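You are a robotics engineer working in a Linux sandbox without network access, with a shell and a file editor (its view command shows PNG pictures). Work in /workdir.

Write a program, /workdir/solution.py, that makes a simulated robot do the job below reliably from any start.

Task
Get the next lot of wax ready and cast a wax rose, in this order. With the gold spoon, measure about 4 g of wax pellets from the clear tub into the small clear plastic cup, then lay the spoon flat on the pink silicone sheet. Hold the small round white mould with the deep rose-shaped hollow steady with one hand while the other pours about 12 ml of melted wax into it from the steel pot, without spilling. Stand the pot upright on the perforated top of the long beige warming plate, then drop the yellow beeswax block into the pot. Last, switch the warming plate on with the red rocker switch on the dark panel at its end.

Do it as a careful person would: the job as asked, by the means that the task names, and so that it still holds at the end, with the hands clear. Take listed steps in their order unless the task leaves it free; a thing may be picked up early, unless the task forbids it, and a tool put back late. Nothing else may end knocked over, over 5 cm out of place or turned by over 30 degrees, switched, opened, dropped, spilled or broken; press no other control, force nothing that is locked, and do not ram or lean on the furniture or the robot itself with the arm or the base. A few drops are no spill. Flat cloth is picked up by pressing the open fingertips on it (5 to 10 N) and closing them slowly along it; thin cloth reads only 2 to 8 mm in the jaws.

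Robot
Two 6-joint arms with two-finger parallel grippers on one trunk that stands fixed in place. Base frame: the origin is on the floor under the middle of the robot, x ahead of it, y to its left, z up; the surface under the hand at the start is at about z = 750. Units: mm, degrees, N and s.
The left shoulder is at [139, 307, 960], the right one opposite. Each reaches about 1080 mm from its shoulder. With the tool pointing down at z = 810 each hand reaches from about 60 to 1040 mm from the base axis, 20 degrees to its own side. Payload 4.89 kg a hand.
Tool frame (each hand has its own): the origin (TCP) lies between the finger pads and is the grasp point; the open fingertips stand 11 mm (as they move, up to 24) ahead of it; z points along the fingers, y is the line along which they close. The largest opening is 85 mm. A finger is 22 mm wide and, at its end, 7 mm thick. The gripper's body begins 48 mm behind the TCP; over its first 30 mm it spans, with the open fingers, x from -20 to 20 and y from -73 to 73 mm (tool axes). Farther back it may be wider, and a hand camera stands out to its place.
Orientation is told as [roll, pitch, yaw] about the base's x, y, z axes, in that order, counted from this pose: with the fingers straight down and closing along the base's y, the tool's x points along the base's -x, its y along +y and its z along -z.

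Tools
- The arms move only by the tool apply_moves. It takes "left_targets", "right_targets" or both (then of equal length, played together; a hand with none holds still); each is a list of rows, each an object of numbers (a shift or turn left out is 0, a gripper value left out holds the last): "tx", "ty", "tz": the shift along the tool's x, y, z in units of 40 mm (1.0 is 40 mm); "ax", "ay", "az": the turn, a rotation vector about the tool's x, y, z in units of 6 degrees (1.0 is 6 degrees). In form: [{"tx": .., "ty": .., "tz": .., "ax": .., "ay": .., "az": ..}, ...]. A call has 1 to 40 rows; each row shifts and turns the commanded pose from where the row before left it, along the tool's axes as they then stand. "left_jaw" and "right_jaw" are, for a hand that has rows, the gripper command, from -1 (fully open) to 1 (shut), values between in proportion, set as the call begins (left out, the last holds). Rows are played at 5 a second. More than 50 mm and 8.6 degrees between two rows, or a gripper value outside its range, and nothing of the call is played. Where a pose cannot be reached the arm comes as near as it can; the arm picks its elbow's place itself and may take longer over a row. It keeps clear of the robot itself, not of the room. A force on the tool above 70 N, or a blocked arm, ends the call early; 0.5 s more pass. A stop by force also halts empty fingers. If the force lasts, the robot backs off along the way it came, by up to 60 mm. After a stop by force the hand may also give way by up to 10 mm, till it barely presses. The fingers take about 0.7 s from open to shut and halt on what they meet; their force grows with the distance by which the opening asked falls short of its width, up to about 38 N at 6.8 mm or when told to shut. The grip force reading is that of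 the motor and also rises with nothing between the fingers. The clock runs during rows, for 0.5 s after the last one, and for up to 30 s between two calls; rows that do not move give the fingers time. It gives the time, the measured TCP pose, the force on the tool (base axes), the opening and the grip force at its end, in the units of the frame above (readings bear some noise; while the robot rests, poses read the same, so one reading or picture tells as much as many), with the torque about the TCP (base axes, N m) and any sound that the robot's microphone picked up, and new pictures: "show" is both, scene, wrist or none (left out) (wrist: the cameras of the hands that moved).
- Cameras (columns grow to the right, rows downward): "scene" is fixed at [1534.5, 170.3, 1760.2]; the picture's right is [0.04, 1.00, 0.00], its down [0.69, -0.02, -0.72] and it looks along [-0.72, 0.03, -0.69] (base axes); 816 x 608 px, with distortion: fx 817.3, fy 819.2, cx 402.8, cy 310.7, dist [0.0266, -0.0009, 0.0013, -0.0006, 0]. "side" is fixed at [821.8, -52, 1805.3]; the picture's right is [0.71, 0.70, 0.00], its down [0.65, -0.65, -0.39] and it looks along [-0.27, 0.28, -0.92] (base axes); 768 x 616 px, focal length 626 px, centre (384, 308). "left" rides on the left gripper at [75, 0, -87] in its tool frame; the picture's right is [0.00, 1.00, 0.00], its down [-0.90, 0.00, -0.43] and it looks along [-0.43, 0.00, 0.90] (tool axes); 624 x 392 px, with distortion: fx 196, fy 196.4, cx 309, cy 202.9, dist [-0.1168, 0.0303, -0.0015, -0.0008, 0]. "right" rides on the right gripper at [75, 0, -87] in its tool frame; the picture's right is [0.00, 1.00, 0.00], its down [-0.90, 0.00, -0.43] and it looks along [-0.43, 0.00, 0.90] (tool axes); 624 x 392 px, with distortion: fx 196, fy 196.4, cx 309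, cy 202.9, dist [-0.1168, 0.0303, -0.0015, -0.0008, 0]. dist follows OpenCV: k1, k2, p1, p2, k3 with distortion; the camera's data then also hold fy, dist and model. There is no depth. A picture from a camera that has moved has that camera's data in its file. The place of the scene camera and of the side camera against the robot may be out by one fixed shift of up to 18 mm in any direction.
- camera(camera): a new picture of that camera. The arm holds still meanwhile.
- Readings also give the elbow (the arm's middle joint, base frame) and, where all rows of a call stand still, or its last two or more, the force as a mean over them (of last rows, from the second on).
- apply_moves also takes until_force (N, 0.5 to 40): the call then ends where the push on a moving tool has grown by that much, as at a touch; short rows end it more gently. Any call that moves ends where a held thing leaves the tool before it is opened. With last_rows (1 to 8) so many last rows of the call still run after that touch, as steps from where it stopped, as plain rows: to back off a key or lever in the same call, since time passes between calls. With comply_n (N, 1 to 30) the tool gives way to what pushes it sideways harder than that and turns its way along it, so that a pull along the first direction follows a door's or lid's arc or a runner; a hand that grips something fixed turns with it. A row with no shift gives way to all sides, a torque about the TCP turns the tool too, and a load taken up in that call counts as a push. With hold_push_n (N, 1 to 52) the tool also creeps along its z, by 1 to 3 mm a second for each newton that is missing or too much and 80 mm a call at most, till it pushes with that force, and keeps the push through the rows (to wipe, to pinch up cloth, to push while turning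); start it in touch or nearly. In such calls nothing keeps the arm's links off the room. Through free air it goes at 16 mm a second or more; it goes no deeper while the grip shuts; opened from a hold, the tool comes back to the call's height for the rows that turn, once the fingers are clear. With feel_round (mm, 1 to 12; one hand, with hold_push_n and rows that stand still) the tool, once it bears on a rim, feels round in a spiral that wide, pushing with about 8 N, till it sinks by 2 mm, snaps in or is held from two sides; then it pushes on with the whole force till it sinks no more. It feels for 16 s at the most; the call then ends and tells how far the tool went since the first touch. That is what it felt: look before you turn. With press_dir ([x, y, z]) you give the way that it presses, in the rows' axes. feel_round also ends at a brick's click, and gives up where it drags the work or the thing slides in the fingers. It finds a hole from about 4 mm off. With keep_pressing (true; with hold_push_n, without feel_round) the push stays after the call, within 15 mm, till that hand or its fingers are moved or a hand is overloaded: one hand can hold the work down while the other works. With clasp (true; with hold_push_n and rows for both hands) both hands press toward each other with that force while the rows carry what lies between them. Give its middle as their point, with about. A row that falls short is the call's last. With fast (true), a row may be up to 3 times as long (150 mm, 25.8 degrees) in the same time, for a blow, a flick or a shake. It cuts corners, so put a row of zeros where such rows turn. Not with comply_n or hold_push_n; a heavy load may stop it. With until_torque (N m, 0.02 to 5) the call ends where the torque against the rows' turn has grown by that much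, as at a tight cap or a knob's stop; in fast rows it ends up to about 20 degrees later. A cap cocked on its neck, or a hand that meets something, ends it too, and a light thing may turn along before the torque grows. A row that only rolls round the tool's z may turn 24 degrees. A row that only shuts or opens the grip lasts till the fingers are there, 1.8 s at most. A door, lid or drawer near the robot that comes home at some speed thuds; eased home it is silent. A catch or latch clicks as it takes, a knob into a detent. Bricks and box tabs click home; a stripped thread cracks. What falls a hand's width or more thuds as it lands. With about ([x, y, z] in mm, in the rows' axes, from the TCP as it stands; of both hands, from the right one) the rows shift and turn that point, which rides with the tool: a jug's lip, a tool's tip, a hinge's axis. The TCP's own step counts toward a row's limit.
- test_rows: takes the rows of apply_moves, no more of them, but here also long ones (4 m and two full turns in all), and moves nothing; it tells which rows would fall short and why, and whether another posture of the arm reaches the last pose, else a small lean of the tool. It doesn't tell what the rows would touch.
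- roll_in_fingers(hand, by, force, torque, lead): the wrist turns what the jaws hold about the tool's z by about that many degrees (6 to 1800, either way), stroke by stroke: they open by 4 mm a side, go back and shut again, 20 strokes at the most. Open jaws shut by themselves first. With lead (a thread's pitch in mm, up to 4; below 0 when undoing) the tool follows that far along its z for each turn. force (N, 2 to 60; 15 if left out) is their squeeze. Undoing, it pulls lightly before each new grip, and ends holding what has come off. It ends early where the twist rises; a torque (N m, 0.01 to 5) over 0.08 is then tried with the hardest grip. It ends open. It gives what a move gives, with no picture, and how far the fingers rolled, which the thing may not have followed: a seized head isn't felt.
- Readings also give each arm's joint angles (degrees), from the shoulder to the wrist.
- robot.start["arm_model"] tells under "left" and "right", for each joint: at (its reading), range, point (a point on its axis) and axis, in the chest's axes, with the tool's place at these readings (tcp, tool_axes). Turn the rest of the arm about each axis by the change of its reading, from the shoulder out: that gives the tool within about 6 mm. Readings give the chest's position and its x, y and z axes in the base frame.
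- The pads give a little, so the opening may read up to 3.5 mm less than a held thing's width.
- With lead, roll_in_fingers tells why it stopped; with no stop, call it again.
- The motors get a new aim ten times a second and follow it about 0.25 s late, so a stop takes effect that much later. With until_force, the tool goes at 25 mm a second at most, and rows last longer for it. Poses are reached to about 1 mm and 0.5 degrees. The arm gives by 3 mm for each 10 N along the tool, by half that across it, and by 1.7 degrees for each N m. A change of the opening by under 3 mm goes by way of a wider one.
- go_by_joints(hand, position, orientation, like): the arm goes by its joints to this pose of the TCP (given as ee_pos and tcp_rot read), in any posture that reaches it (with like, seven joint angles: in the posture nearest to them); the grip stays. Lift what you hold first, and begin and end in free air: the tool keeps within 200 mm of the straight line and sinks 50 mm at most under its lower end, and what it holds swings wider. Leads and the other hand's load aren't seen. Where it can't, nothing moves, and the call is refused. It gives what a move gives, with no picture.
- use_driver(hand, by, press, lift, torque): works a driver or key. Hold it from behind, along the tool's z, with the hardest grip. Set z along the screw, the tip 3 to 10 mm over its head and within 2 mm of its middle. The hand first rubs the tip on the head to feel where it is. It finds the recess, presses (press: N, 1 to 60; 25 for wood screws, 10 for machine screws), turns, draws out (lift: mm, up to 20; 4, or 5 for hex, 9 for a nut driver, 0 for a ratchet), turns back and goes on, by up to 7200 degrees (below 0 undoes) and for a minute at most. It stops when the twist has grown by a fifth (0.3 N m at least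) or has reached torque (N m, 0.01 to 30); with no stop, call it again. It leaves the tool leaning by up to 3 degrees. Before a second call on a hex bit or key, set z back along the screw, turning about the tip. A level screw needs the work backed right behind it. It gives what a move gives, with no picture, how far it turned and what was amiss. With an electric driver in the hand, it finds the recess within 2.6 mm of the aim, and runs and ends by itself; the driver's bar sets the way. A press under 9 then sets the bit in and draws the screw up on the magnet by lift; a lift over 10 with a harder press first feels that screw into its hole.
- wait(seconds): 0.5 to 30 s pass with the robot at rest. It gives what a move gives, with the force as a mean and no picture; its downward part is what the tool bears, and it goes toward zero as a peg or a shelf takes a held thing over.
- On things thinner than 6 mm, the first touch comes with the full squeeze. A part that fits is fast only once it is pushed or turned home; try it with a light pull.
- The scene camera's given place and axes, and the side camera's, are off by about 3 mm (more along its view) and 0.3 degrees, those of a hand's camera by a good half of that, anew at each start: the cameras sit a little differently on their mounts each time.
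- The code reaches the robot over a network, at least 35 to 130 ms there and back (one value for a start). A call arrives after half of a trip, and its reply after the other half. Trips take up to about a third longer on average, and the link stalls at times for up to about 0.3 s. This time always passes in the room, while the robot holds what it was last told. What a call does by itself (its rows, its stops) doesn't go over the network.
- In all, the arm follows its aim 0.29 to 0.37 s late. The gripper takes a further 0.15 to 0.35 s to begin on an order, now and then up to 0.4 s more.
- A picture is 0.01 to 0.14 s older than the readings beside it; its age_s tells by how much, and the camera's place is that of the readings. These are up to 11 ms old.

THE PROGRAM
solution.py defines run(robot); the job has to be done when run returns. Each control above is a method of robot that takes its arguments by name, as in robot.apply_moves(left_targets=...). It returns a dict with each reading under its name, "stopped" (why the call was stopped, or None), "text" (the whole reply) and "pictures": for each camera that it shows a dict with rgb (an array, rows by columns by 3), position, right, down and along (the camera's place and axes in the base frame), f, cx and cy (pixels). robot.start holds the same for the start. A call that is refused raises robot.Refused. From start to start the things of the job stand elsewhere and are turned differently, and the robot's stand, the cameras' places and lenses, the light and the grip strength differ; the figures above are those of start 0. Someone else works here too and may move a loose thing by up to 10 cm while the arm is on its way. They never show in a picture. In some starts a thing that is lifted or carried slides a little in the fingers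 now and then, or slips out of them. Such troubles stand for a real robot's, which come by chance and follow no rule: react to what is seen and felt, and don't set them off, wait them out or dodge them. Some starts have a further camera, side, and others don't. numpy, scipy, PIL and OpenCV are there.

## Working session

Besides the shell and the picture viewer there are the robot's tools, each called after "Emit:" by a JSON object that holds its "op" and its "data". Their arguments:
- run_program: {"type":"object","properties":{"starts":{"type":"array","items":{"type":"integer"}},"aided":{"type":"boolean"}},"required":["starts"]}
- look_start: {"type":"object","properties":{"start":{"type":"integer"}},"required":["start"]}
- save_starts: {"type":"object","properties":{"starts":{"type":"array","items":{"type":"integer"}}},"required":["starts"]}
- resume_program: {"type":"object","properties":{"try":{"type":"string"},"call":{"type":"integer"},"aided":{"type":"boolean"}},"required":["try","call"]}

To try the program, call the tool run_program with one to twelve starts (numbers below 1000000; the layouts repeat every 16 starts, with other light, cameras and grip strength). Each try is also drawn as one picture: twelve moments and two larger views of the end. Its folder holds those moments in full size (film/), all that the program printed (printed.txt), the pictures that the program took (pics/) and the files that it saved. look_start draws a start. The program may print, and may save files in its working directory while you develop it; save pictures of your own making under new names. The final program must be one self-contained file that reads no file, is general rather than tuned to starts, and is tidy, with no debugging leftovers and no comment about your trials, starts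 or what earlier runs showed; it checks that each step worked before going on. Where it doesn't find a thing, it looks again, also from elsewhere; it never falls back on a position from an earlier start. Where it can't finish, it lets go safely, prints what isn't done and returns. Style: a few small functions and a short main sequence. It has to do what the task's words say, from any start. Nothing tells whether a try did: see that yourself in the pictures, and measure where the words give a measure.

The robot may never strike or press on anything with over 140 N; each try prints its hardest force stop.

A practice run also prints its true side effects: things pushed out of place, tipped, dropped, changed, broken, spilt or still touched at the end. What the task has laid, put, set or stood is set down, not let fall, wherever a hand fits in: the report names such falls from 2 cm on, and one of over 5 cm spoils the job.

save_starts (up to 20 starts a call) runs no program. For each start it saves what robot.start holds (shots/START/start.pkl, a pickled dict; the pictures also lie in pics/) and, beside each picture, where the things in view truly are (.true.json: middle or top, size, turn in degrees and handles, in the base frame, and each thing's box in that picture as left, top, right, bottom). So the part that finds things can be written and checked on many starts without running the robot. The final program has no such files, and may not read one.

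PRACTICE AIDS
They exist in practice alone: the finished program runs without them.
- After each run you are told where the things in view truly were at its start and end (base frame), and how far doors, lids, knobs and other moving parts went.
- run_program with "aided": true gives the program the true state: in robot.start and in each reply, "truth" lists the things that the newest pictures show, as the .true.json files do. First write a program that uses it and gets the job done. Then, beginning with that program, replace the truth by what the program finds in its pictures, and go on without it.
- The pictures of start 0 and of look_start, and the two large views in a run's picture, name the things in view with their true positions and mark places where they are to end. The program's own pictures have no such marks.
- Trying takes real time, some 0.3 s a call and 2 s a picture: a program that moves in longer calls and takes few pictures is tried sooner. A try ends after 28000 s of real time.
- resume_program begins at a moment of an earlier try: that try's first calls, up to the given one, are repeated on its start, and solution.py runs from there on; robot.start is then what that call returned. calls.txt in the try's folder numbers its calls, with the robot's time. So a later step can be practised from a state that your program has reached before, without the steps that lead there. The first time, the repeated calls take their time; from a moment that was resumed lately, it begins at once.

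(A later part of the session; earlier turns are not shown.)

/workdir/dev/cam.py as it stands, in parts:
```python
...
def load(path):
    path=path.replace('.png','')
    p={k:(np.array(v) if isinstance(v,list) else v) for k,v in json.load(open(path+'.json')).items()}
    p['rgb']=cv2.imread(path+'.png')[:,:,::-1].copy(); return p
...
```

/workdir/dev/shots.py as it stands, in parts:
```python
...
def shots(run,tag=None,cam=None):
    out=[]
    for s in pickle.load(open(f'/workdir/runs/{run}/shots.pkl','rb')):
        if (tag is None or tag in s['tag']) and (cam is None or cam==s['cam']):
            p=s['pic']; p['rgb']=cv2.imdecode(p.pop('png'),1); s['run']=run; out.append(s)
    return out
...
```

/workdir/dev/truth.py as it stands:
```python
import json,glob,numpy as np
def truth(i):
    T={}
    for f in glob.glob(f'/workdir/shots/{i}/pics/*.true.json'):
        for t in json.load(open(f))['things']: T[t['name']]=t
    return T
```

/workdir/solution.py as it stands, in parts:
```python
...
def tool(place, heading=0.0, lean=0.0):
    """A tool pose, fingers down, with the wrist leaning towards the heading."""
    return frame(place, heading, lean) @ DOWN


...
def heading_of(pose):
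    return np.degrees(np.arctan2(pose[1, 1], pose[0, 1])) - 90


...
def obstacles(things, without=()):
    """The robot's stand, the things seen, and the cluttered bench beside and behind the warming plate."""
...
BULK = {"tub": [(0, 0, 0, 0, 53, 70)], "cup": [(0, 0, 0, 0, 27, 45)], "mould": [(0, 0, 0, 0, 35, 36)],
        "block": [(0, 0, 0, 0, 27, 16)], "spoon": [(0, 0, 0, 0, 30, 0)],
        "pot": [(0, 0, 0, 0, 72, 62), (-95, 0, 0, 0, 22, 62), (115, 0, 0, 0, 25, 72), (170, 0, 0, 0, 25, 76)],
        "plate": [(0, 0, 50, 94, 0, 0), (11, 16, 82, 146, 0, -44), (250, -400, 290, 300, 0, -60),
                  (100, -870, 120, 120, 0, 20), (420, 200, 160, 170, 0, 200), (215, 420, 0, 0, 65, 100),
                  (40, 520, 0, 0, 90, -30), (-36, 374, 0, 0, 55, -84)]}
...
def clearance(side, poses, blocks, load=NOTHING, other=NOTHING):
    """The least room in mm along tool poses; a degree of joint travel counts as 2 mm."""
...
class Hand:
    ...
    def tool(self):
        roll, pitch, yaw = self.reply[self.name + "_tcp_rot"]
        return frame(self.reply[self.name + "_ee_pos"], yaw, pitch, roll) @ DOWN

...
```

```bash
cd /workdir; ./mk.sh final; cat src/a_geometry.py src/d_sight.py src/e_find.py; cat dev/roll2.py dev/log.py dev/trace.py
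```

```text
1144 solution.py
"""Measure wax pellets, cast a wax rose and put the pot on the warming plate.

Lengths are in mm, angles in degrees, poses are 4 x 4 matrices in the robot's base frame.
"""
import itertools
from contextlib import suppress

import cv2
import numpy as np
from numpy.linalg import inv, norm
from scipy.spatial.transform import Rotation

TABLE = 750.0
UP = np.array([0.0, 0.0, 1.0])
DOWN = np.diag([-1.0, 1.0, -1.0, 1.0])


class Failed(Exception):
    """A step did not work."""


class Slipped(Failed):
    """A held thing left the fingers."""


class NoRoom(Failed):
    """A move was not begun, for want of a clear way."""


# ---------------------------------------------------------------- geometry

def frame(place=(0, 0, 0), heading=0.0, pitch=0.0, roll=0.0):
    pose = np.eye(4)
    pose[:3, :3] = Rotation.from_euler("xyz", [roll, pitch, heading], degrees=True).as_matrix()
    pose[:3, 3] = place
    return pose


def shift(x=0.0, y=0.0, z=0.0):
    return frame((x, y, z))


def tool(place, heading=0.0, lean=0.0):
    """A tool pose, fingers down, with the wrist leaning towards the heading."""
    return frame(place, heading, lean) @ DOWN


def above(pose, height):
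    """The place at a height over the table that lies straight above or below a pose."""
    return np.array([pose[0, 3], pose[1, 3], TABLE + height])


def heading_of(pose):
    return np.degrees(np.arctan2(pose[1, 1], pose[0, 1])) - 90


def swing_between(a, b):
    return (heading_of(b) - heading_of(a) + 180) % 360 - 180


def level(pose, height):
    """A pose set level at a height over the table."""
    return frame(above(pose, height), heading_of(pose))


def apply(pose, points):
    return points @ np.swapaxes(pose[..., :3, :3], -1, -2) + pose[..., None, :3, 3]


def turn_between(a, b):
    return Rotation.from_matrix(a[:3, :3].T @ b[:3, :3]).as_rotvec(degrees=True)


def blend(a, b, share):
    pose = a.copy()
    pose[:3, :3] = a[:3, :3] @ Rotation.from_rotvec(share * turn_between(a, b), degrees=True).as_matrix()
    pose[:3, 3] += share * (b[:3, 3] - a[:3, 3])
    return pose


def distance(a, b):
    return norm(a[:3, 3] - b[:3, 3])


def alike(a, b, within=50):
    return distance(a, b) < within and norm(turn_between(a, b)) < 12


def ring(radius, z, count=90):
    angle = np.linspace(0, 2 * np.pi, count, endpoint=False)
    return np.stack([radius * np.cos(angle), radius * np.sin(angle), z + 0 * angle], -1)



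# ---------------------------------------------------------------- pictures

def project(picture, points):
    """Pixels of points; those behind the camera fall far outside the picture."""
    axes = np.array([picture["right"], picture["down"], picture["along"]])
    x, y, depth = np.moveaxis((points - picture["position"]) @ axes.T, -1, 0)
    x, y = x / np.maximum(depth, 1), y / np.maximum(depth, 1)
    k1, k2, p1, p2, k3 = picture.get("dist", np.zeros(5))
    r = x * x + y * y
    gain = 1 + r * (k1 + r * (k2 + r * k3))
    u = picture["cx"] + picture["f"] * (x * gain + 2 * p1 * x * y + p2 * (r + 2 * x * x))
    v = picture["cy"] + picture.get("fy", picture["f"]) * (y * gain + p1 * (r + 2 * y * y) + 2 * p2 * x * y)
    return np.where(((depth > 1) & (r < 6))[..., None], np.stack([u, v], -1), -1e4)


def sample(image, pixels):
    pixels = pixels.astype(np.float32)
    return cv2.remap(image, pixels[..., 0], pixels[..., 1], cv2.INTER_LINEAR, borderValue=(np.nan,) * 4)


def blur(image, sigma):
    return cv2.GaussianBlur(image, (0, 0), sigma)


def ramp(value, low, high):
    return np.clip((value - low) / (high - low), 0, 1)


def colours(picture, sigma):
    return np.log(blur(picture["rgb"].astype(np.float32), sigma) + 12)


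def brightness(picture):
    return np.log(blur(picture["rgb"].astype(np.float32).mean(2), 0.7) + 12)


def nearest_edges(image, pixels, normals, reach):
    """Along each normal, the offset and the height of a step in brightness, the outermost clear one first."""
    offsets = np.arange(-reach - 1, reach + 1.01, 0.25)
    values = sample(image, pixels[:, None] + offsets[:, None] * normals[:, None])
    steps, offsets = np.nan_to_num(abs(values[:, 8:] - values[:, :-8])), offsets[4:-4]
    peaks = (steps >= np.roll(steps, 1, 1)) & (steps >= np.roll(steps, -1, 1))
    best = (peaks * np.minimum(steps, 0.1) * (1 + 0.3 * offsets / reach - 0.2 * (offsets / reach) ** 2)).argmax(1)
    return offsets[best], steps[np.arange(len(best)), best]


def fit_outline(picture, image, pose, outline, leeway, reaches=(8, 6, 4, 3, 2, 2)):
    """Move a pose till its outline (a closed line) lies on edges; also the share in view that does.

    The leeway is how far the pose may be out along and about each of its axes."""
    def moved(change):
        return pose @ shift(z=outline[0, 2]) @ frame(change[:3], *change[:2:-1]) @ shift(z=-outline[0, 2])

    def pixels(change):
        return project(picture, apply(moved(change), outline))

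    change, stiffness = np.zeros(6), np.diag(1 / np.square(leeway))
    for reach in reaches:
        now = pixels(change)
        along = np.roll(now, -1, 0) - np.roll(now, 1, 0)
        normals = along[:, ::-1] * (-1, 1) / (norm(along, axis=1, keepdims=True) + 1e-9)
        offsets, steps = nearest_edges(image, now, normals, reach)
        slopes = np.stack([((pixels(change + 0.01 * axis) - now) * normals).sum(1) * 100 for axis in np.eye(6)], 1)
        misses = offsets
        for scale in np.geomspace(reach, max(reach / 6, 0.4), 6):
            weighted = slopes.T * np.clip(steps / 0.06 - 0.5, 0, 1) / (1 + (misses / scale) ** 2) ** 2
            update = np.linalg.solve(weighted @ slopes + stiffness, weighted @ offsets - stiffness @ change)
            misses = offsets - slopes @ update
        change = change + update
    return moved(change), np.sum((abs(misses) < 1) & (steps > 0.06)) / max(np.count_nonzero(steps), len(steps) / 2)


def best_fit(picture, image, starts, outline, leeway):
    return max((fit_outline(picture, image, start, outline, leeway) for start in starts), key=lambda fit: fit[1])


def pot_outline():
    """The outer edge of the pot's rim, with a spout on either side of the handle."""
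    off_handle = 90 - abs(np.arange(0, 360, 2) % 180 - 90)
    radius, z = (np.interp(off_handle, (0, 72, 78, 82, 86, 90), values) for values in
                 ((67.1, 67.4, 68.6, 70.6, 72.9, 73.7), (61.8, 61.6, 61.6, 60.7, 59.8, 59.8)))
    return ring(radius, z, 180)


def spoon_outline():
    angle = np.linspace(0, 2.95, 50)
    x, y = np.r_[15.5 * np.cos(angle), np.linspace(-17, -70, 18)], np.r_[10.5 * np.sin(angle), np.full(18, 1.7)]
    return np.stack([np.r_[x, x[:0:-1]], np.r_[y, -y[:0:-1]], np.zeros(2 * len(x) - 1)], -1)


def hollow_outline():
    """The five petals of the mould's mouth."""
    return ring(22.1 + 4.3 * abs(np.cos(np.radians(7.5 * np.arange(120)))), 36, 120)

# ---------------------------------------------------------------- finding things
# A thing is a few flat shapes, each at its own height and each standing out from its margin in some quality.
# A shape gives the distance to its edge, negative inside.

def qualities(picture):
    """For each pixel, from 0 to 1, how dark, how yellow and so on it is beside the white table."""
    if "qualities" not in picture:
        image = colours(picture, 0.7)
        bench = image[:240].reshape(-1, 3)
        red, green, blue = cv2.split(image - np.median(bench[bench[:, 2] > np.percentile(bench[:, 2], 60)], 0))
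        shade = -(red + green + blue) / 3
        detail = shade - blur(shade, 1.5)
        grey = ramp(shade, 0.15, 0.35) * ramp(shade, 1.3, 1) * ramp(abs(green - blue), 0.3, 0.15)
        yellow = ramp(green - blue, 0.15, 0.55)
        slim = cv2.morphologyEx(np.pad(yellow, 35, "edge"), cv2.MORPH_TOPHAT, np.ones((35, 35)))[35:-35, 35:-35]
        picture["qualities"] = {
            "dark": ramp(shade, 0.1, 0.5), "brown": ramp(shade, 0.1, 0.5) * ramp(red - blue, 0.03, 0.15),
            "yellow": yellow, "slim yellow": slim, "pink": ramp(blue - green, 0.1, 0.25) * ramp(red - green, 0.2, 0.5),
            "red": ramp(red - green, 0.3, 0.6) * ramp(red - blue, 0.3, 0.5), "dots": ramp(detail, 0, 0.04),
            "edge": ramp(np.hypot(*np.gradient(shade)), 0.01, 0.04),
            "grainy": grey * ramp(np.sqrt(cv2.cornerMinEigenVal(detail, 5).clip(0)), 0.002, 0.008)}
    return picture["qualities"]


def disc(radius, lobes=0.0):
    return lambda x, y: np.hypot(x, y) - radius - lobes * np.cos(5 * np.arctan2(y, x))


def box(half_x, half_y):
    return lambda x, y: np.maximum(abs(x) - half_x, abs(y) - half_y)


def border(shape, half_width):
    return lambda x, y: abs(shape(x, y) + 1) - half_width


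def spoon_shape(x, y):
    return np.minimum(np.hypot(x / 1.48, y) - 10.5, box(62, np.where(x < -118, 4, 2.2))(x + 75, y))


def rim_shape(x, y):
    return np.hypot(x, y) - np.maximum(67.2, 74 - 0.35 * abs(x))


def wires_shape(x, y):
    return box(55, 3)(x - 132, abs(y) - np.interp(x, (70, 190), (16, 11)))


def holes_shape(x, y):
    x, y = x + 5 + 0.038 * y, y + 3.5 - 0.038 * x
    return disc(2)(x - 13 * np.clip(np.round(x / 13), -2, 2), y - 13.5 * np.clip(np.round(y / 13.5), -5, 5))


# name: (the least score, how far it extends, its headings, [(shape, height over its frame, quality, margin)])
LOOKS = {"plate": (0.35, 90, range(-12, 13, 3), [(holes_shape, 0, "dots", 14)]),
         "sheet": (0.55, 160, range(-45, 46, 3), [(box(108, 79), 0, "pink", 20)]),
         "tub": (0.28, 70, [0], [(disc(43), 27, "grainy", 25), (border(disc(51), 3), 70, "edge", 5)]),
         "pot": (0.27, 200, range(0, 360, 4), [(rim_shape, 61.5, "brown", 12), (border(rim_shape, 2.5), 61.5, "edge", 5),
                                               (wires_shape, 68, "edge", 10)]),
         "mould": (0.62, 36, range(0, 72, 12), [(disc(24.5, 2), 36, "dark", 6)]),
         "block": (0.62, 38, range(0, 180, 10), [(box(22.5, 15), 16, "yellow", 8)]),
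         "spoon": (0.4, 148, range(0, 360, 3), [(spoon_shape, -2, "slim yellow", 8)]),
         "switch": (0.35, 20, [0], [(box(8, 6), -5, "red", 6)]),
         "cup": (0.52, 30, [0], None)}
LEVELS = {"plate": 109, "sheet": 8, "spoon": 7}


def plan_points(count, scale):
    steps = scale * np.arange(-count, count + 1)
    return np.stack(np.meshgrid(steps, steps, 0), -1)[:, :, 0]


def shape_scores(picture, name, places, scale, headings):
    """How well a thing's shapes stand out, for each heading at each place of a grid."""
    _, extent, _, layers = LOOKS[name]
    inner, outer = int(extent / scale), len(places) // 2
    stencil, points = plan_points(inner, scale), plan_points(inner + outer, scale) + places[outer, outer]
    smoothing = 0.4 * scale * picture["f"] / (picture["position"][2] - places[0, 0, 2])
    scores = np.ones((len(headings), *places.shape[:2]))
    for shape, height, quality, margin in layers:
        plan = np.nan_to_num(sample(blur(qualities(picture)[quality], smoothing), project(picture, points + height * UP)))
        for score, heading in zip(scores, headings):
            edge = shape(*np.moveaxis(apply(frame(heading=-heading), stencil)[..., :2], -1, 0))
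            inside, around = ramp(edge, scale / 2, -scale / 2), ramp(edge - margin, scale / 2, -scale / 2)
            kernel = inside / inside.sum() - (around - inside) / (around - inside).sum()
            score *= cv2.matchTemplate(plan, kernel.astype(np.float32), cv2.TM_CCORR).clip(0) ** (1 / len(layers))
    return scores


def cup_scores(picture, places):
    """The clear cup shows only as glints or a slight, sharp step in brightness round its rim, with plain table outside."""
    light = brightness(picture)
    matt = cv2.morphologyEx(light, cv2.MORPH_OPEN, np.ones((3, 3)))
    image = np.dstack([blur(matt, 0.5), blur(cv2.dilate(light - matt, np.ones((3, 3))), 0.8)])
    step, votes = (picture["position"][2] - TABLE - 45) / 110, []
    for outward in ring(1, 0, 32):
        wall, inside, rim, outside, beyond = (sample(image, project(picture, places + radius * outward + 45 * UP)).T
                                              for radius in (20, 27 - step, 26.7, 27 + step, 27 + 3 * step))
        uneven, clear = abs(beyond[0] - outside[0]), (abs(outside[0] - inside[0]) < 0.15) & (abs(outside[0] - wall[0] - 0.08) < 0.16)
        votes.append(clear * np.maximum(ramp(outside[0] - inside[0] - 2 * uneven, 0, 0.015),
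                                        ramp(rim[1] - 1.5 * beyond[1] - uneven / 2, 0.003, 0.012)))
    return np.nan_to_num(votes).mean(0).T[None]


def match(picture, name, centre, half, scale, headings, allowed=lambda places: 1):
    places = plan_points(int(half / scale), scale) + centre
    scores = cup_scores(picture, places) if name == "cup" else shape_scores(picture, name, places, scale, headings)
    scores *= allowed(places)
    turn, row, column = np.unravel_index(scores.argmax(), scores.shape)
    return scores.max(), frame(places[row, column], headings[turn])


def refine(picture, name, pose, half=8):
    turns = np.unique(np.linspace(-1, 1, 9) * np.ptp(LOOKS[name][2][:2]))
    return match(picture, name, pose[:3, 3], half, (picture["position"][2] - pose[2, 3]) / 300, heading_of(pose) + turns)


def find(name, pictures, things):
    """The pose of a thing in the picture that shows it best, or None. Loose things lie this side of the plate."""
    def allowed(places):
        free = (places[..., 0] > 270) & (places[..., 1] < 680)
        if name not in ("plate", "sheet"):
            free &= places[..., 0] < things["plate"][0, 3] - 75
        for other in {"pot", "tub", "mould", "block", "spoon"} & set(things) - {name}:
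            free &= norm(places - things[other][:3, 3], axis=-1) > BULK[other][0][4]
        return free

    least, extent, headings, _ = LOOKS[name]
    found = []
    for picture in pictures:
        centre = np.array([*picture["position"][:2], TABLE + LEVELS.get(name, 0)])
        height = picture["position"][2] - centre[2]
        _, pose = match(picture, name, centre, 0.8 * height, max(height / 170, extent / 50), headings, allowed)
        found.append(refine(picture, name, pose, 15 if name == "plate" else 8))
    score, pose = max(found, key=lambda fit: fit[0])
    return pose if score > least else None


def find_near(name, picture, pose):
    score, pose = refine(picture, name, match(picture, name, pose[:3, 3], 30, 1.5, LOOKS[name][2])[1])
    return pose if score > LOOKS[name][0] else None


def find_rim(picture, pose):
    """The exact pose of the pot where it stands upright near a pose, or None."""
    starts = [pose @ shift(x, y) for x in (-14, 0, 14) for y in (-14, 0, 14)]
    fit, share = best_fit(picture, brightness(picture), starts, pot_outline(), [4, 4, 2, 0.01, 0.01, 2])
    return level(fit, pose[2, 3] - TABLE) if share > 0.5 else None


def find_close(name, picture, things):
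    """The pose of a thing in a picture from close by, or None. What lies off the table is sought near its last place."""
    raised = name in things and things[name][2, 3] > TABLE + LEVELS.get(name, 0) + 4
    pose = things[name] if raised else find(name, [picture], things)
    if name == "pot" and pose is not None:
        return find_rim(picture, pose)
    return find_near(name, picture, pose) if raised else pose


# ---------------------------------------------------------------- measuring

PELLET = 0.04  # grams


def spoonful(hand):
    """Measure how the level spoon sits in the fingers; gives the grams of pellets, from how much gold they hide."""
    picture, nominal = hand.look(), hand.tool() @ inv(LOADS["spoon"][0])
    gold, expected = ramp(colours(picture, 0.6) @ np.float32([1, 0, -1]), 0.3, 1.3), hand.tool() @ inv(hand.grip)
    for slides in ([(0, 0, 0)], itertools.product((-10, 0, 10), (-8, 0, 8), (-24, -12, 0, 12))):
        bowl, share = best_fit(picture, gold / 2, [expected @ shift(*slide) for slide in slides], spoon_outline(), [3, 2, 2, 0.1, 0.1, 0.1])
        if share > 0.3:
            break
    else:
        raise Failed("the spoon's bowl is not seen")
    if share > 0.65:
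        x, y, z = (inv(nominal) @ bowl)[:3, 3]
        hand.grip = inv(frame((x, y, z), *np.degrees(np.arctan2((y, -z), 103 + x)))) @ LOADS["spoon"][0]
    inside = np.array([ring(radius, 0) * (15, 10, 1) for radius in np.sqrt(np.linspace(0.02, 0.98, 25))])
    hidden = np.mean(sample(gold, project(picture, apply(bowl, inside))) < 0.15)
    return PELLET * np.interp(hidden, (0.05, 0.06, 0.35, 0.62, 0.88, 1), (0, 1, 9, 23, 33, 37))


def wax_cast(hand):
    """Measure where the held mould stands; gives the ml of wax in it, from the height of the tinted line on its far wall."""
    picture = hand.look()
    _, mould = match(picture, "mould", hand.things["mould"][:3, 3], 9, 0.5, range(0, 72, 4))
    mould, share = fit_outline(picture, brightness(picture), mould, hollow_outline(), [3, 3, 4, 0.01, 0.01, 5], (5, 4, 3, 2, 2))
    if share < 0.6:
        raise Failed("the mould's hollow is not seen")
    hand.things["mould"] = level(mould, 0)
    camera, heights = apply(inv(mould), np.array([picture["position"]]))[0] * (1, 1, 0), np.arange(12, 34, 0.25)
    far = ring(1, 0, 60) @ camera < 0.3 * norm(camera)
    tint = colours(picture, 0.8) @ np.float32([-0.7, 1, -0.3])
    rings = [sample(tint, project(picture, apply(mould, np.array([ring(21 + out, z, 60)[far] for z in heights])))).mean(1)
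             for out in (-1.8, -0.9, 0.9, 1.8)]
    line = np.dot((0.5, 0.5, -0.5, -0.5), rings)
    return np.interp(heights[line.argmax()], (13, 15.3, 21.4, 30), (1, 2.6, 8, 19)) if line.max() > 0.007 else 0


def pot_in_hand(hand):
    """The tool's pose in the frame of the held pot, from its rim; as it was if that is dim, None if it is not seen."""
    picture = hand.look()
    seat, pivot = hand.tool() @ inv(POT_SEAT), shift(70, 0, 61)
    slid = [seat @ pivot @ frame((-0.4 * sag, aside, -sag), 0, -droop, roll) @ inv(pivot) for sag in (0, 6, 14, 24)
            for droop in (0, 7, 14) for aside, roll in ((0, 0), (-5, 0), (5, 0), (0, -8), (0, 8))]
    fit, share = best_fit(picture, brightness(picture), [hand.tool() @ inv(hand.grip), *slid], pot_outline(), [3, 2, 3, 3, 3, 2])
    return inv(fit) @ hand.tool() if share > 0.72 else hand.grip if share > 0.5 else None


def rim_gap(grip, other):
    """How far the pot's rim lies apart in two grips."""
    if grip is None:
        return np.inf
    return norm(apply(inv(grip), pot_outline()) - apply(inv(other), pot_outline()), axis=1).max()
import sys; sys.path.insert(0,'/workdir')
from dev.roll import *
import os
def outline():
    o=spoon_outline(); o[:,2]=np.interp(o[:,0],(-29,-16),(-2.5,0)); return o
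def roll_of(s):
    p=s['pic']; gold=ramp(colours(p,0.6)@np.float32([1,0,-1]),.3,1.3)/2; exp=toolof(s)@inv(s['grip'] if s['held']=='spoon' else LOADS['spoon'][0])
    r=[]
    for o in (spoon_outline(),outline()):
        b,sh=best_fit(p,gold,[exp@frame(roll=a) for a in(0,-30,30)],o,[3,2,2,10,.1,.1]); r+=[round(turn_between(exp,b)[0]),round(sh,2)]
    return r
runs=[d.split('/')[-2] for d in sorted(glob.glob('/workdir/runs/0[23]*/shots.pkl'))]
for run in runs:
    if run[:3] not in('020','024','025','029','032','033'): continue
    S=load_(run); H=[s for s in S if s['held']=='spoon']
    if not H: continue
    first=[s for s in H if 'take_spoon' in s['tag'] or s['tag'].endswith('trials/pick_up')]; last=[s for s in H if 'tip_into_cup' in s['tag']][-1:]
    print(run,[roll_of(s) for s in first+last])


# ======== development wrapper
import os, sys, pickle, traceback, time
LOG = []; SHOTS = []
def note(*a):
    line = ' '.join(str(np.round(x, 2).tolist()) if isinstance(x, (np.ndarray, float, np.floating)) else str(x) for x in a)
    open('log.txt', 'a').write(line + '\n')
def chain():
    f = sys._getframe(2); names = []
    while f and f.f_code.co_name != 'run':
        if f.f_code.co_name not in ('move', 'wrapped', '<genexpr>', '<listcomp>', 'real_run'): names.append(f.f_code.co_name)
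        f = f.f_back
    return '/'.join(names[::-1])
class Proxy:
    def __init__(s, r): s.r = r; s.start = r.start; s.Refused = r.Refused; s.n = 0; s.truth = {}; s.job = None
    def __getattr__(s, name):
        def call(**kw):
            r = getattr(s.r, name)(**kw); s.n += 1; tag = chain()
            h = 'left' if 'left_targets' in kw or kw.get('camera') == 'left' else 'right'
            extra = [l for l in r['text'].split('\n') if not l.startswith(('time_s', 'left', 'right', 'chest', 'truth'))]
            note(s.n, r['time_s'], tag, h[0], len(kw.get(h + '_targets', ())), r[h + '_ee_pos'], r[h + '_tcp_rot'], 'F', r[h + '_wrist_force'], 'w', r[h + '_gripper_width'], r[h + '_grip_force'], str(extra)[:260] if extra else '')
            if r.get('pictures'):
                s.truth = {t['name']: t for t in r.get('truth', [])}
                for c, p in r['pictures'].items():
                    hand = getattr(s.job, c, None)
                    SHOTS.append(dict(n=s.n, tag=tag, cam=c, t=r['time_s'], truth=s.truth, pic={**{k: v for k, v in p.items() if k != 'rgb'}, 'png': cv2.imencode('.png', p['rgb'])[1]},
                        reply={k: v for k, v in r.items() if k.startswith(('left_', 'right_'))}, things=dict(s.job.left.things), held=hand and hand.held, grip=hand and hand.grip, extra=dict(EXTRA)))
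            return r
        return call
EXTRA = {}
real_run, real_job = run, Job
def Job(robot):
    robot.job = real_job(robot); return robot.job
def run(robot):
    global PROXY, START
    PROXY = Proxy(robot); t0 = time.time()
    try: START = int(os.getcwd().split('start')[-1].split('_')[0])
    except ValueError: START = 0
    try: real_run(PROXY)
    except Exception as e:
        note(traceback.format_exc()); print('EXC', repr(e))
    pickle.dump(SHOTS, open('shots.pkl', 'wb'))

NAMES = dict(plate='warming plate top', sheet='pink silicone mould sheet', tub='tub of wax pellets', pot='steel melting pot', mould='white rose mould',
             block='yellow beeswax block', spoon='gold wax spoon', cup='small weighing cup', switch='red warming plate switch')
def true_pose(name, t):
    if name == 'plate': return frame(t['top'])
    if name == 'switch': return frame(t['handles'][0])
    x, y, z = t['centre']
    if name == 'sheet': return frame((x, y, 758))
    if name == 'pot': return frame((x, y, t['foot_top_z'][0]), t['yaw']) @ shift(-41)
    if name == 'spoon': return frame((x, y, 757), t['yaw'] + 180) @ shift(60)
    return frame((x, y, 750), t['yaw'] if name == 'block' else 0)
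def _trace(name, show):
    f = globals()[name]
    def wrapped(*a, **k):
        r = f(*a, **k); note('>>', name, *show(r, *a)); return r
    wrapped.__name__ = name
    globals()[name] = wrapped
def _found(r, name, pic, things):
    if r is None: return [name, 'NONE']
    out = [name, r[:3, 3], round(heading_of(r))]
    if name in things: out += ['moved', float(round(distance(r, things[name])))]
    t = PROXY.truth.get(NAMES[name])
    if t: out += ['err', (r - true_pose(name, t))[:2, 3]]
    return out
_trace('find_close', _found)
_trace('spoonful', lambda r, h: [float(r / PELLET), 'bowl', (LOADS['spoon'][0] @ inv(h.grip))[:3, 3], 'total', float(PROXY.job.grams)])
_trace('wax_cast', lambda r, h: [float(r), h.things['mould'][:2, 3]])
_trace('pot_in_hand', lambda r, h: ['NONE'] if r is None else ['dim'] if r is h.grip else [float(rim_gap(r,h.grip)), turn_between(inv(POT_SEAT), inv(r))])
_trace('pour_once', lambda r, h, a, s, t: [a, s, float(t)])
_trace('tip_into_cup', lambda r, j: ['grams', float(j.grams)])
_init = Failed.__init__
Failed.__init__ = lambda s, *a: (note('>> FAILED', *a), _init(s, *a))[1]
```

```bash
cd /workdir; ls runs | tail -30; ls runs/033_start10; cat runs/033_start10/calls.txt | head -60; tail -40 runs/033_start10/log.txt; cat dev/dry.py
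```

```text
029_start234
030_start1
030_start12
030_start14
030_start3
030_start5
030_start6
031_start0
031_start12
031_start13
031_start15
032_start236
032_start237
032_start238
032_start239
032_start240
032_start241
032_start242
032_start243
032_start244
032_start245
032_start246
032_start247
033_start0
033_start1
033_start10
033_start14
033_start15
033_start3
033_start6
calls.txt
film
film.png
log.txt
pics
printed.txt
shots.pkl
solution.py
1 1.7 s apply_moves
2 4.4 s apply_moves
3 6.8 s apply_moves
4 9.7 s apply_moves
5 13.1 s apply_moves
6 30.4 s apply_moves
7 37.0 s apply_moves
8 38.9 s apply_moves
9 40.0 s apply_moves
10 42.0 s apply_moves
11 44.5 s apply_moves
12 47.0 s apply_moves
13 48.5 s apply_moves
14 50.4 s apply_moves
15 51.7 s apply_moves
16 53.8 s apply_moves
17 55.8 s apply_moves
18 56.9 s apply_moves
19 58.9 s apply_moves
20 61.4 s apply_moves
21 63.9 s apply_moves
22 66.0 s apply_moves
23 67.1 s apply_moves
24 69.2 s apply_moves
25 71.5 s apply_moves
26 73.7 s apply_moves
27 75.8 s apply_moves
28 76.9 s apply_moves
29 79.0 s apply_moves
30 81.8 s apply_moves
31 84.2 s apply_moves
32 85.5 s apply_moves
33 86.7 s apply_moves
34 89.4 s apply_moves
35 91.5 s apply_moves
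36 93.6 s apply_moves
8 38.9 <lambda>/works/trials/pick_up l 5 [454.2, 286.6, 797.4] [-0.1, 0.0, 144.0] F [0.1, -1.0, -0.4] w 22.5 0.0 
9 40.0 <lambda>/works/trials/pick_up l 2 [454.7, 286.7, 781.1] [-0.1, 0.0, 144.0] F [0.1, -0.4, -0.2] w 22.5 0.0 
10 42.0 <lambda>/works/trials/pick_up l 9 [455.5, 288.5, 774.0] [-0.1, 0.0, 144.0] F [0.7, 0.3, 0.0] w 22.5 0.0 ["stopped in row 7 (left hand): the force on the tool changed by as much as was asked; the commanded pose now lies on the row's line, as far along as the tool got"]
11 44.5 <lambda>/works/trials/pick_up l 6 [455.5, 288.6, 774.2] [-0.1, 0.0, 144.0] F [0.4, 0.2, 0.5] w 4.4 32.2 
12 47.0 <lambda>/works/trials/pick_up l 9 [455.8, 288.1, 844.1] [-0.1, 0.0, 144.0] F [0.5, 0.7, 0.6] w 4.4 32.4 
>> INHAND 2 12
13 48.5 <lambda>/works/trials l 4 [445.5, 261.0, 901.0] [0.3, 0.0, 143.5] F [1.3, 0.6, -0.3] w 4.4 32.0 
14 50.4 <lambda>/works/trials l 6 [464.7, 324.9, 901.5] [0.2, 0.3, 139.2] F [0.5, -0.2, 0.0] w 5.1 0.0 ['heard: thud']
15 51.7 <lambda>/works/trials l 3 [453.3, 290.2, 871.8] [0.2, -0.2, 143.0] F [0.5, 0.3, -0.3] w 22.4 0.1 
>> LANDED d127 2 15
>> find_close spoon [532.47, 221.25, 757.0] -38 moved 8.0 err [0.55, -0.65]
16 53.8 <lambda>/works/trials/pick_up/approach/travel l 5 [451.1, 283.5, 873.3] [0.2, -0.2, 142.5] F [0.5, -0.2, 0.5] w 22.4 0.1 
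>> find_close spoon [532.0, 221.22, 757.0] -38 moved 0.0 err [0.08, -0.67]
17 55.8 <lambda>/works/trials/pick_up l 5 [449.0, 283.2, 798.0] [0.0, 0.0, 142.5] F [0.5, 0.2, 0.6] w 22.4 0.1 
18 56.9 <lambda>/works/trials/pick_up l 2 [449.9, 284.6, 780.8] [0.0, 0.0, 142.5] F [-0.6, -0.1, 0.3] w 22.4 0.1 
19 58.9 <lambda>/works/trials/pick_up l 8 [450.6, 284.0, 773.8] [0.0, 0.0, 142.5] F [1.1, -0.6, 0.6] w 22.4 0.0 ["stopped in row 7 (left hand): the force on the tool changed by as much as was asked; the commanded pose now lies on the row's line, as far along as the tool got"]
20 61.4 <lambda>/works/trials/pick_up l 6 [451.2, 283.4, 774.2] [0.0, 0.0, 142.5] F [0.0, 0.0, 0.2] w 4.6 32.3 
21 63.9 <lambda>/works/trials/pick_up l 9 [449.8, 283.9, 842.7] [0.0, 0.0, 142.5] F [0.8, 0.6, -0.2] w 4.6 32.6 
>> INHAND 2 21
22 66.0 <lambda>/works/trials l 7 [460.7, 301.4, 797.9] [49.0, 0.1, 143.3] F [1.6, 0.0, -0.7] w 4.6 31.9 
23 67.1 <lambda>/works/trials l 2 [459.5, 301.1, 783.5] [49.1, 0.0, 143.4] F [0.2, 0.3, -0.2] w 4.6 32.1 
24 69.2 <lambda>/works/trials l 4 [459.5, 301.1, 783.6] [49.1, 0.0, 143.4] F [0.0, 0.6, 1.1] w 14.2 0.1 
25 71.5 <lambda>/works/trials l 8 [453.5, 290.2, 874.1] [-0.3, 0.0, 143.5] F [0.2, 0.5, -0.6] w 22.0 0.1 
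>> LANDED r-49 33 25
>> find_close spoon [532.03, 231.0, 757.0] -35 moved 3.0 err [0.28, -0.45]
26 73.7 <lambda>/works/trials/pick_up/approach/travel l 5 [447.7, 290.3, 874.6] [-0.2, 0.0, 144.5] F [0.0, 0.6, -0.4] w 22.0 0.1 
>> find_close spoon [532.26, 230.51, 757.0] -35 moved 1.0 err [0.52, -0.94]
27 75.8 <lambda>/works/trials/pick_up l 5 [447.7, 291.2, 798.2] [-0.2, 0.0, 144.5] F [0.4, -0.4, -0.3] w 22.0 0.1 
28 76.9 <lambda>/works/trials/pick_up l 2 [447.7, 289.4, 781.0] [-0.2, 0.0, 144.5] F [-0.2, -0.7, -0.1] w 22.0 0.0 
29 79.0 <lambda>/works/trials/pick_up l 9 [447.3, 289.9, 774.0] [0.3, 0.0, 145.0] F [-0.2, -0.1, 0.4] w 22.0 0.2 ["stopped in row 8 (left hand): the force on the tool changed by as much as was asked; the commanded pose now lies on the row's line, as far along as the tool got"]
30 81.8 <lambda>/works/trials/pick_up l 6 [447.2, 289.8, 774.1] [0.3, 0.0, 145.0] F [0.5, 0.3, 0.7] w 4.4 31.7 
31 84.2 <lambda>/works/trials/pick_up l 9 [446.6, 288.8, 844.0] [0.3, 0.0, 145.0] F [-0.3, 0.2, -0.2] w 4.4 31.9 
>> INHAND 33 31
32 85.5 <lambda>/works/trials l 3 [451.4, 290.7, 793.8] [-0.1, 0.2, 143.1] F [-0.5, -0.6, 0.7] w 4.4 31.9 
33 86.7 <lambda>/works/trials/set_down l 2 [451.5, 290.8, 785.4] [0.0, 0.2, 143.1] F [0.4, -0.2, 0.5] w 4.4 33.0 
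34 89.4 <lambda>/works/trials/set_down l 22 [452.7, 291.0, 774.3] [0.0, 0.2, 143.1] F [0.0, -0.2, 0.1] w 4.4 32.1 ["stopped in row 11 (left hand): the force on the tool changed by as much as was asked; the commanded pose now lies on the row's line, as far along as the tool got"]
35 91.5 <lambda>/works/trials/set_down/let_go l 5 [452.6, 291.0, 774.3] [0.0, 0.2, 143.1] F [-0.4, -0.3, -0.3] w 20.1 0.0 
36 93.6 <lambda>/works/trials/set_down/let_go l 7 [451.0, 289.3, 853.8] [0.0, 0.2, 143.1] F [0.4, 0.1, -0.6] w 20.1 0.1 
>> FAILED the left hand has no room to work
>> find_close spoon [535.81, 228.35, 757.0] -38 moved 1.0 err [1.89, 0.46]
"""kinematic dry run of solution.py with true places"""
import sys,os,pickle,copy,numpy as np; sys.path.insert(0,'/workdir/dev')
from truth import truth
src=open('/workdir/solution.py').read()
DROOP=float(os.environ.get('DROOP',-5.5))
def dry(i,seed=None):
    os.makedirs(f'/tmp/dry/start{i}',exist_ok=True); os.chdir(f'/tmp/dry/start{i}')
    if os.path.exists('log.txt'): os.remove('log.txt')
    g={}; exec(src,g); frame,DOWN,shift=g['frame'],g['DOWN'],g['shift']; Rotation=g['Rotation']
    T=copy.deepcopy(truth(i)); T['red warming plate switch']=dict(name='red warming plate switch',handles=[np.array(T['warming plate top']['top'])+[60,169,-73]])
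    if seed is not None:
        rng=np.random.default_rng(seed*100+i); L=['tub of wax pellets','steel melting pot','white rose mould','yellow beeswax block','gold wax spoon','small weighing cup']
        def discs(n):
            t=T[n]; d=np.array([np.cos(np.radians(t['yaw'])),np.sin(np.radians(t['yaw']))]); c=np.array(t['centre'][:2])
            return {'steel melting pot':[(c-41*d,74),(c+90*d,30),(c+130*d,25),(c-130*d,25)],'gold wax spoon':[(c+k*d,15) for k in(-60,-30,0,30,60)]}.get(n,[(c,t['size'][0]/2)])
        for n in rng.permutation(L)[:2]:
            old=dict(T[n])
            for k in range(200):
                a=rng.uniform(0,6.3); T[n]['centre']=list(np.array(old['centre'])+rng.uniform(50,100)*np.array([np.cos(a),np.sin(a),0])); T[n]['yaw']=old['yaw']+rng.uniform(-25,25)
                if all(300<c[0]-r and c[0]+r<(T['warming plate top']['top'][0]-85) and c[1]+r<640 for c,r in discs(n)) and all(np.linalg.norm(c-d)>r+s+20 for m in L if m!=n for c,r in discs(n) for d,s in discs(m)): break
            else: T[n]=old
    st=pickle.load(open(f'/workdir/shots/{i}/start.pkl','rb'))
    class R:
        class Refused(Exception): pass
        start=st; t=0; w={'left':85,'right':85}; spare=99
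        P={h:frame(st[h+'_ee_pos'])@DOWN for h in('left','right')}
        def apply_moves(s,**kw):
            h='left' if 'left_targets' in kw else 'right'; c=g['chain'].__call__() if 0 else ''; f=sys._getframe()
            while f: c+=f.f_code.co_name+' '+str(f.f_locals.get('name','') if f.f_code.co_name=='pick_up' else ''); f=f.f_back
            rows=kw[h+'_targets']; assert 0<len(rows)<=40; Ps=[s.P[h]]; stop=None
            if kw.get('until_force') in (2.5,8): rows=rows[:len(rows)//2]; stop='as much as was asked'
            for r in rows:
                t=np.array([r.get(k,0) for k in('tx','ty','tz')])*40; a=np.array([r.get(k,0) for k in('ax','ay','az')])*6
                assert np.linalg.norm(t)<50 and np.linalg.norm(a)<8.6
                M=np.eye(4); M[:3,3]=t; M[:3,:3]=Rotation.from_rotvec(a,degrees=True).as_matrix(); Ps.append(Ps[-1]@M)
            s.P[h]=Ps[-1]; s.t+=.6+.2*len(rows); s.spare=min(s.spare,g['posture'](1 if h=='left' else -1,np.array(Ps))[0])
            if h+'_jaw' in kw:
                w=(1-kw[h+'_jaw'])*42.5; s.w[h]=max(w,(4.3 if 'spoon' in c else 36 if 'pot' in c else 29) if 'pick_up' in c else 66 if 'hold_mould' in c else 0)
            j=g['PROXY'].job
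            if j.holding('pot'):
                p=s.P[j.holding('pot').name]@np.linalg.inv(j.holding('pot').grip); T['steel melting pot'].update(centre=list((p@[41,0,38,1])[:3]),yaw=g['heading_of'](p),foot_top_z=[p[2,3],0])
            r=dict(stopped=stop,text='click' if kw.get('until_force')==8 else '',time_s=round(s.t,1),truth=list(copy.deepcopy(T).values()))
            for k in s.P: r.update({k+'_ee_pos':s.P[k][:3,3].round(1).tolist(),k+'_tcp_rot':Rotation.from_matrix((s.P[k]@DOWN)[:3,:3]).as_euler('xyz',degrees=True).round(2).tolist(),k+'_gripper_width':s.w[k],k+'_grip_force':0,k+'_wrist_force':[0,0,0],k+'_joint angles':[1]*7})
            if 'show' in kw: r['pictures']={h:dict(st['pictures'][h],rgb=np.zeros((4,4,3),np.uint8))}
            return r
    def tpose(name):
        P=g['true_pose'](name,T[g['NAMES'][name]]); return P
    g['find']=lambda name,pics,things: tpose(name)
    g['find_close']=lambda name,pic,things: things[name] if name in things else tpose(name)
    def sag(hand): hand.look(); return g['POT_SEAT']
    g['pot_in_hand']=sag; cnt=[0,0]
    def spoonful(hand):
        hand.look(); f=sys._getframe(1); n=f.f_code.co_name; cnt[0]+=n=='tip_into_cup'
        return min(1.2,4.1-g['PROXY'].job.grams) if n=='scoop' or n=='tip_into_cup' and cnt[0]%2 else 0
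    def wax(hand): hand.look(); cnt[1]+=1; return 4.*(cnt[1]-1)
    g['spoonful']=spoonful; g['wax_cast']=wax
    pc=g['plan_casting']; plan=[]
    def plan_casting(r):
        l=r.other; x=pc(r); m=l.things['mould']; B=g['obstacles'](l.things,('mould',)); tools=g['pour_path'](m,x[0],x[1],57)@r.grip; load=g['carried'](np.linalg.inv(r.grip),g['POT'])
        plan[:]=[r.name,*x,round(g['clearance'](r.side,tools,B,load)),round(g['clearance'](l.side,g['hold_path'](m,*x[2]),B,other=g['body'](r.side,tools).reshape(-1,4)))]; return x
    g['plan_casting']=plan_casting
    if os.path.exists('/workdir/dev/dry_patch.py'): exec(open('/workdir/dev/dry_patch.py').read(),g)
    low=[99,'']; br=g['Hand'].travel
    def travel(self,goal,**o):
        room=self.route(goal)[0]
        if room<low[0]: low[:]=room,g['chain']()
        br(self,goal,**o)
    g['Hand'].travel=travel
    import time; t=time.time(); r=R(); g['run'](r); print(i,seed,'t %.0f cpu %.1f spare %.0f room %.0f %s'%(r.t,time.time()-t,r.spare,low[0],low[1][14:40]),plan)
if __name__=='__main__':
    for seed in ([int(a) for a in sys.argv[1:]] or [None]):
        for i in eval(os.environ.get('L','range(16)')): dry(i,seed)
```

```bash
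cd /workdir; cat > dev/pressroom.py <<'EOF'
import sys,pickle,glob; sys.path.insert(0,'/workdir')
import numpy as np
exec(open('/workdir/solution.py').read())
S=pickle.load(open('runs/033_start10/shots.pkl','rb'))
th=S[-1]['things']
for k,v in th.items(): print(k,v[:3,3].round(),round(heading_of(v)))
for heading in range(0,360,30):
    way=th['spoon']@np.array([tool((0,0,h),heading) for h in (110,36,15)])
    print(heading, round(clearance(1,way,obstacles(th,('spoon',)))), [ (n,round(clearance(1,way,obstacles({n:th[n]})))) for n in th if n in BULK and n!='spoon'])
EOF
python dev/pressroom.py; cat runs/032_start245/printed.txt; grep -n ">>" runs/032_start245/log.txt | head -60
```

```text
plate [723. 248. 859.] 0
sheet [796. 476. 758.] 1
tub [465. 514. 750.] 0
pot [522. -15. 750.] -266
mould [ 433. -338.  750.] 15
block [ 327. -108.  750.] 62
cup [594. 427. 750.] 0
spoon [535. 229. 757.] -37
0 -3 [('plate', 70), ('tub', 70), ('pot', -3), ('mould', 70), ('block', 70), ('cup', 70)]
30 -6 [('plate', 70), ('tub', 70), ('pot', -6), ('mould', 70), ('block', 70), ('cup', 70)]
60 9 [('plate', 70), ('tub', 70), ('pot', 9), ('mould', 70), ('block', 70), ('cup', 70)]
90 23 [('plate', 63), ('tub', 70), ('pot', 23), ('mould', 70), ('block', 70), ('cup', 70)]
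120 23 [('plate', 55), ('tub', 70), ('pot', 23), ('mould', 70), ('block', 70), ('cup', 70)]
150 13 [('plate', 58), ('tub', 70), ('pot', 13), ('mould', 70), ('block', 70), ('cup', 70)]
180 -3 [('plate', 50), ('tub', 50), ('pot', -3), ('mould', 50), ('block', 50), ('cup', 50)]
210 -60 [('plate', -60), ('tub', -60), ('pot', -60), ('mould', -60), ('block', -60), ('cup', -60)]
240 9 [('plate', 44), ('tub', 50), ('pot', 9), ('mould', 50), ('block', 50), ('cup', 50)]
270 23 [('plate', 63), ('tub', 70), ('pot', 23), ('mould', 70), ('block', 70), ('cup', 70)]
300 23 [('plate', 55), ('tub', 70), ('pot', 23), ('mould', 70), ('block', 70), ('cup', 70)]
330 13 [('plate', 58), ('tub', 70), ('pot', 13), ('mould', 70), ('block', 70), ('cup', 70)]
measure_pellets: the spoon slipped out of the left hand
4.0 g of pellets are in the cup
11.3 ml of wax are in the mould
upright re-read 11.3 at 369 s
8:>> find_close spoon [504.4, 476.0, 757.0] -138 moved 2.0
14:>> spoonful 0.29 bowl [-0.19, 0.16, -2.23] total 0.0
16:>> FAILED the spoon slipped out of the left hand
18:>> find_close spoon [514.46, 475.52, 757.0] -137 moved 61.0
20:>> find_close spoon [514.69, 474.77, 757.0] -136 moved 1.0
26:>> spoonful 3.42 bowl [0.0, 0.0, 0.0] total 0.0
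28:>> find_close tub [558.72, 306.52, 750.0] 0 moved 2.0
29:>> spoonful 3.6 bowl [1.68, 0.95, -0.58] total 0.0
33:>> spoonful 25.5 bowl [1.68, 0.95, -0.58] total 0.0
35:>> find_close cup [507.78, 183.6, 750.0] 0 moved 1.0
36:>> spoonful 25.68 bowl [1.68, 0.95, -0.58] total 0.0
40:>> spoonful 3.5 bowl [1.68, 0.95, -0.58] total 1.03
41:>> tip_into_cup grams 0.89
43:>> find_close tub [557.5, 307.18, 750.0] 0 moved 1.0
44:>> spoonful 3.19 bowl [1.68, 0.95, -0.58] total 0.89
48:>> spoonful 28.4 bowl [1.68, 0.95, -0.58] total 0.89
50:>> find_close cup [508.33, 183.31, 750.0] 0 moved 1.0
51:>> spoonful 29.17 bowl [1.68, 0.95, -0.58] total 0.89
55:>> spoonful 5.22 bowl [1.68, 0.95, -0.58] total 2.05
56:>> tip_into_cup grams 1.85
58:>> find_close tub [559.02, 307.12, 750.0] 0 moved 2.0
59:>> spoonful 5.23 bowl [1.68, 0.95, -0.58] total 1.85
63:>> spoonful 27.67 bowl [1.68, 0.95, -0.58] total 1.85
65:>> find_close cup [507.29, 183.21, 750.0] 0 moved 1.0
66:>> spoonful 28.57 bowl [1.68, 0.95, -0.58] total 1.85
70:>> spoonful 6.08 bowl [1.68, 0.95, -0.58] total 2.99
71:>> tip_into_cup grams 2.75
73:>> find_close tub [559.8, 306.58, 750.0] 0 moved 1.0
74:>> spoonful 6.1 bowl [1.68, 0.95, -0.58] total 2.75
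78:>> spoonful 24.03 bowl [1.68, 0.95, -0.58] total 2.75
80:>> find_close cup [507.12, 184.48, 750.0] 0 moved 1.0
81:>> spoonful 25.39 bowl [1.68, 0.95, -0.58] total 2.75
85:>> spoonful 3.77 bowl [1.68, 0.95, -0.58] total 3.76
86:>> tip_into_cup grams 3.61
88:>> find_close tub [561.1, 306.8, 750.0] 0 moved 1.0
89:>> spoonful 4.1 bowl [1.68, 0.95, -0.58] total 3.61
93:>> spoonful 25.05 bowl [1.68, 0.95, -0.58] total 3.61
96:>> spoonful 25.32 bowl [0.28, 0.16, -0.48] total 3.61
99:>> spoonful 24.26 bowl [0.28, 0.16, -0.48] total 3.61
102:>> spoonful 24.09 bowl [0.53, -0.05, -3.01] total 3.61
105:>> spoonful 21.76 bowl [0.25, 0.45, -3.91] total 3.61
108:>> spoonful 18.78 bowl [0.36, -0.16, -3.71] total 3.61
111:>> spoonful 12.91 bowl [0.36, -0.16, -3.71] total 3.61
113:>> find_close cup [506.93, 183.9, 750.0] 0 moved 1.0
114:>> spoonful 13.46 bowl [0.36, -0.16, -3.71] total 3.61
118:>> spoonful 3.32 bowl [0.36, -0.16, -3.71] total 4.15
119:>> tip_into_cup grams 4.02
120:>> find_close cup [507.72, 183.6, 750.0] 0 moved 1.0
121:>> spoonful 3.32 bowl [0.36, -0.16, -3.71] total 4.02
123:>> find_close sheet [848.48, 475.06, 758.0] 1 moved 2.0
124:>> spoonful 1.81 bowl [0.36, -0.16, -3.71] total 4.02
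130:>> find_close spoon [789.0, 474.96, 765.0] -180 moved 1.0
132:>> find_close pot [500.05, -48.58, 750.0] -89 moved 2.0
137:>> pot_in_hand 14.64 [-0.39, -1.13, 1.12]
141:>> find_close mould [364.5, -249.47, 750.0] 3 moved 3.0
145:>> wax_cast 0.0 [363.97, -249.49]
147:>> pot_in_hand 2.26 [0.0, -1.49, 0.85]
149:>> pot_in_hand 1.64 [-0.53, -1.18, 0.76]
153:>> pour_once 320 -1 53.2
155:>> wax_cast 4.1 [364.08, -249.43]
```

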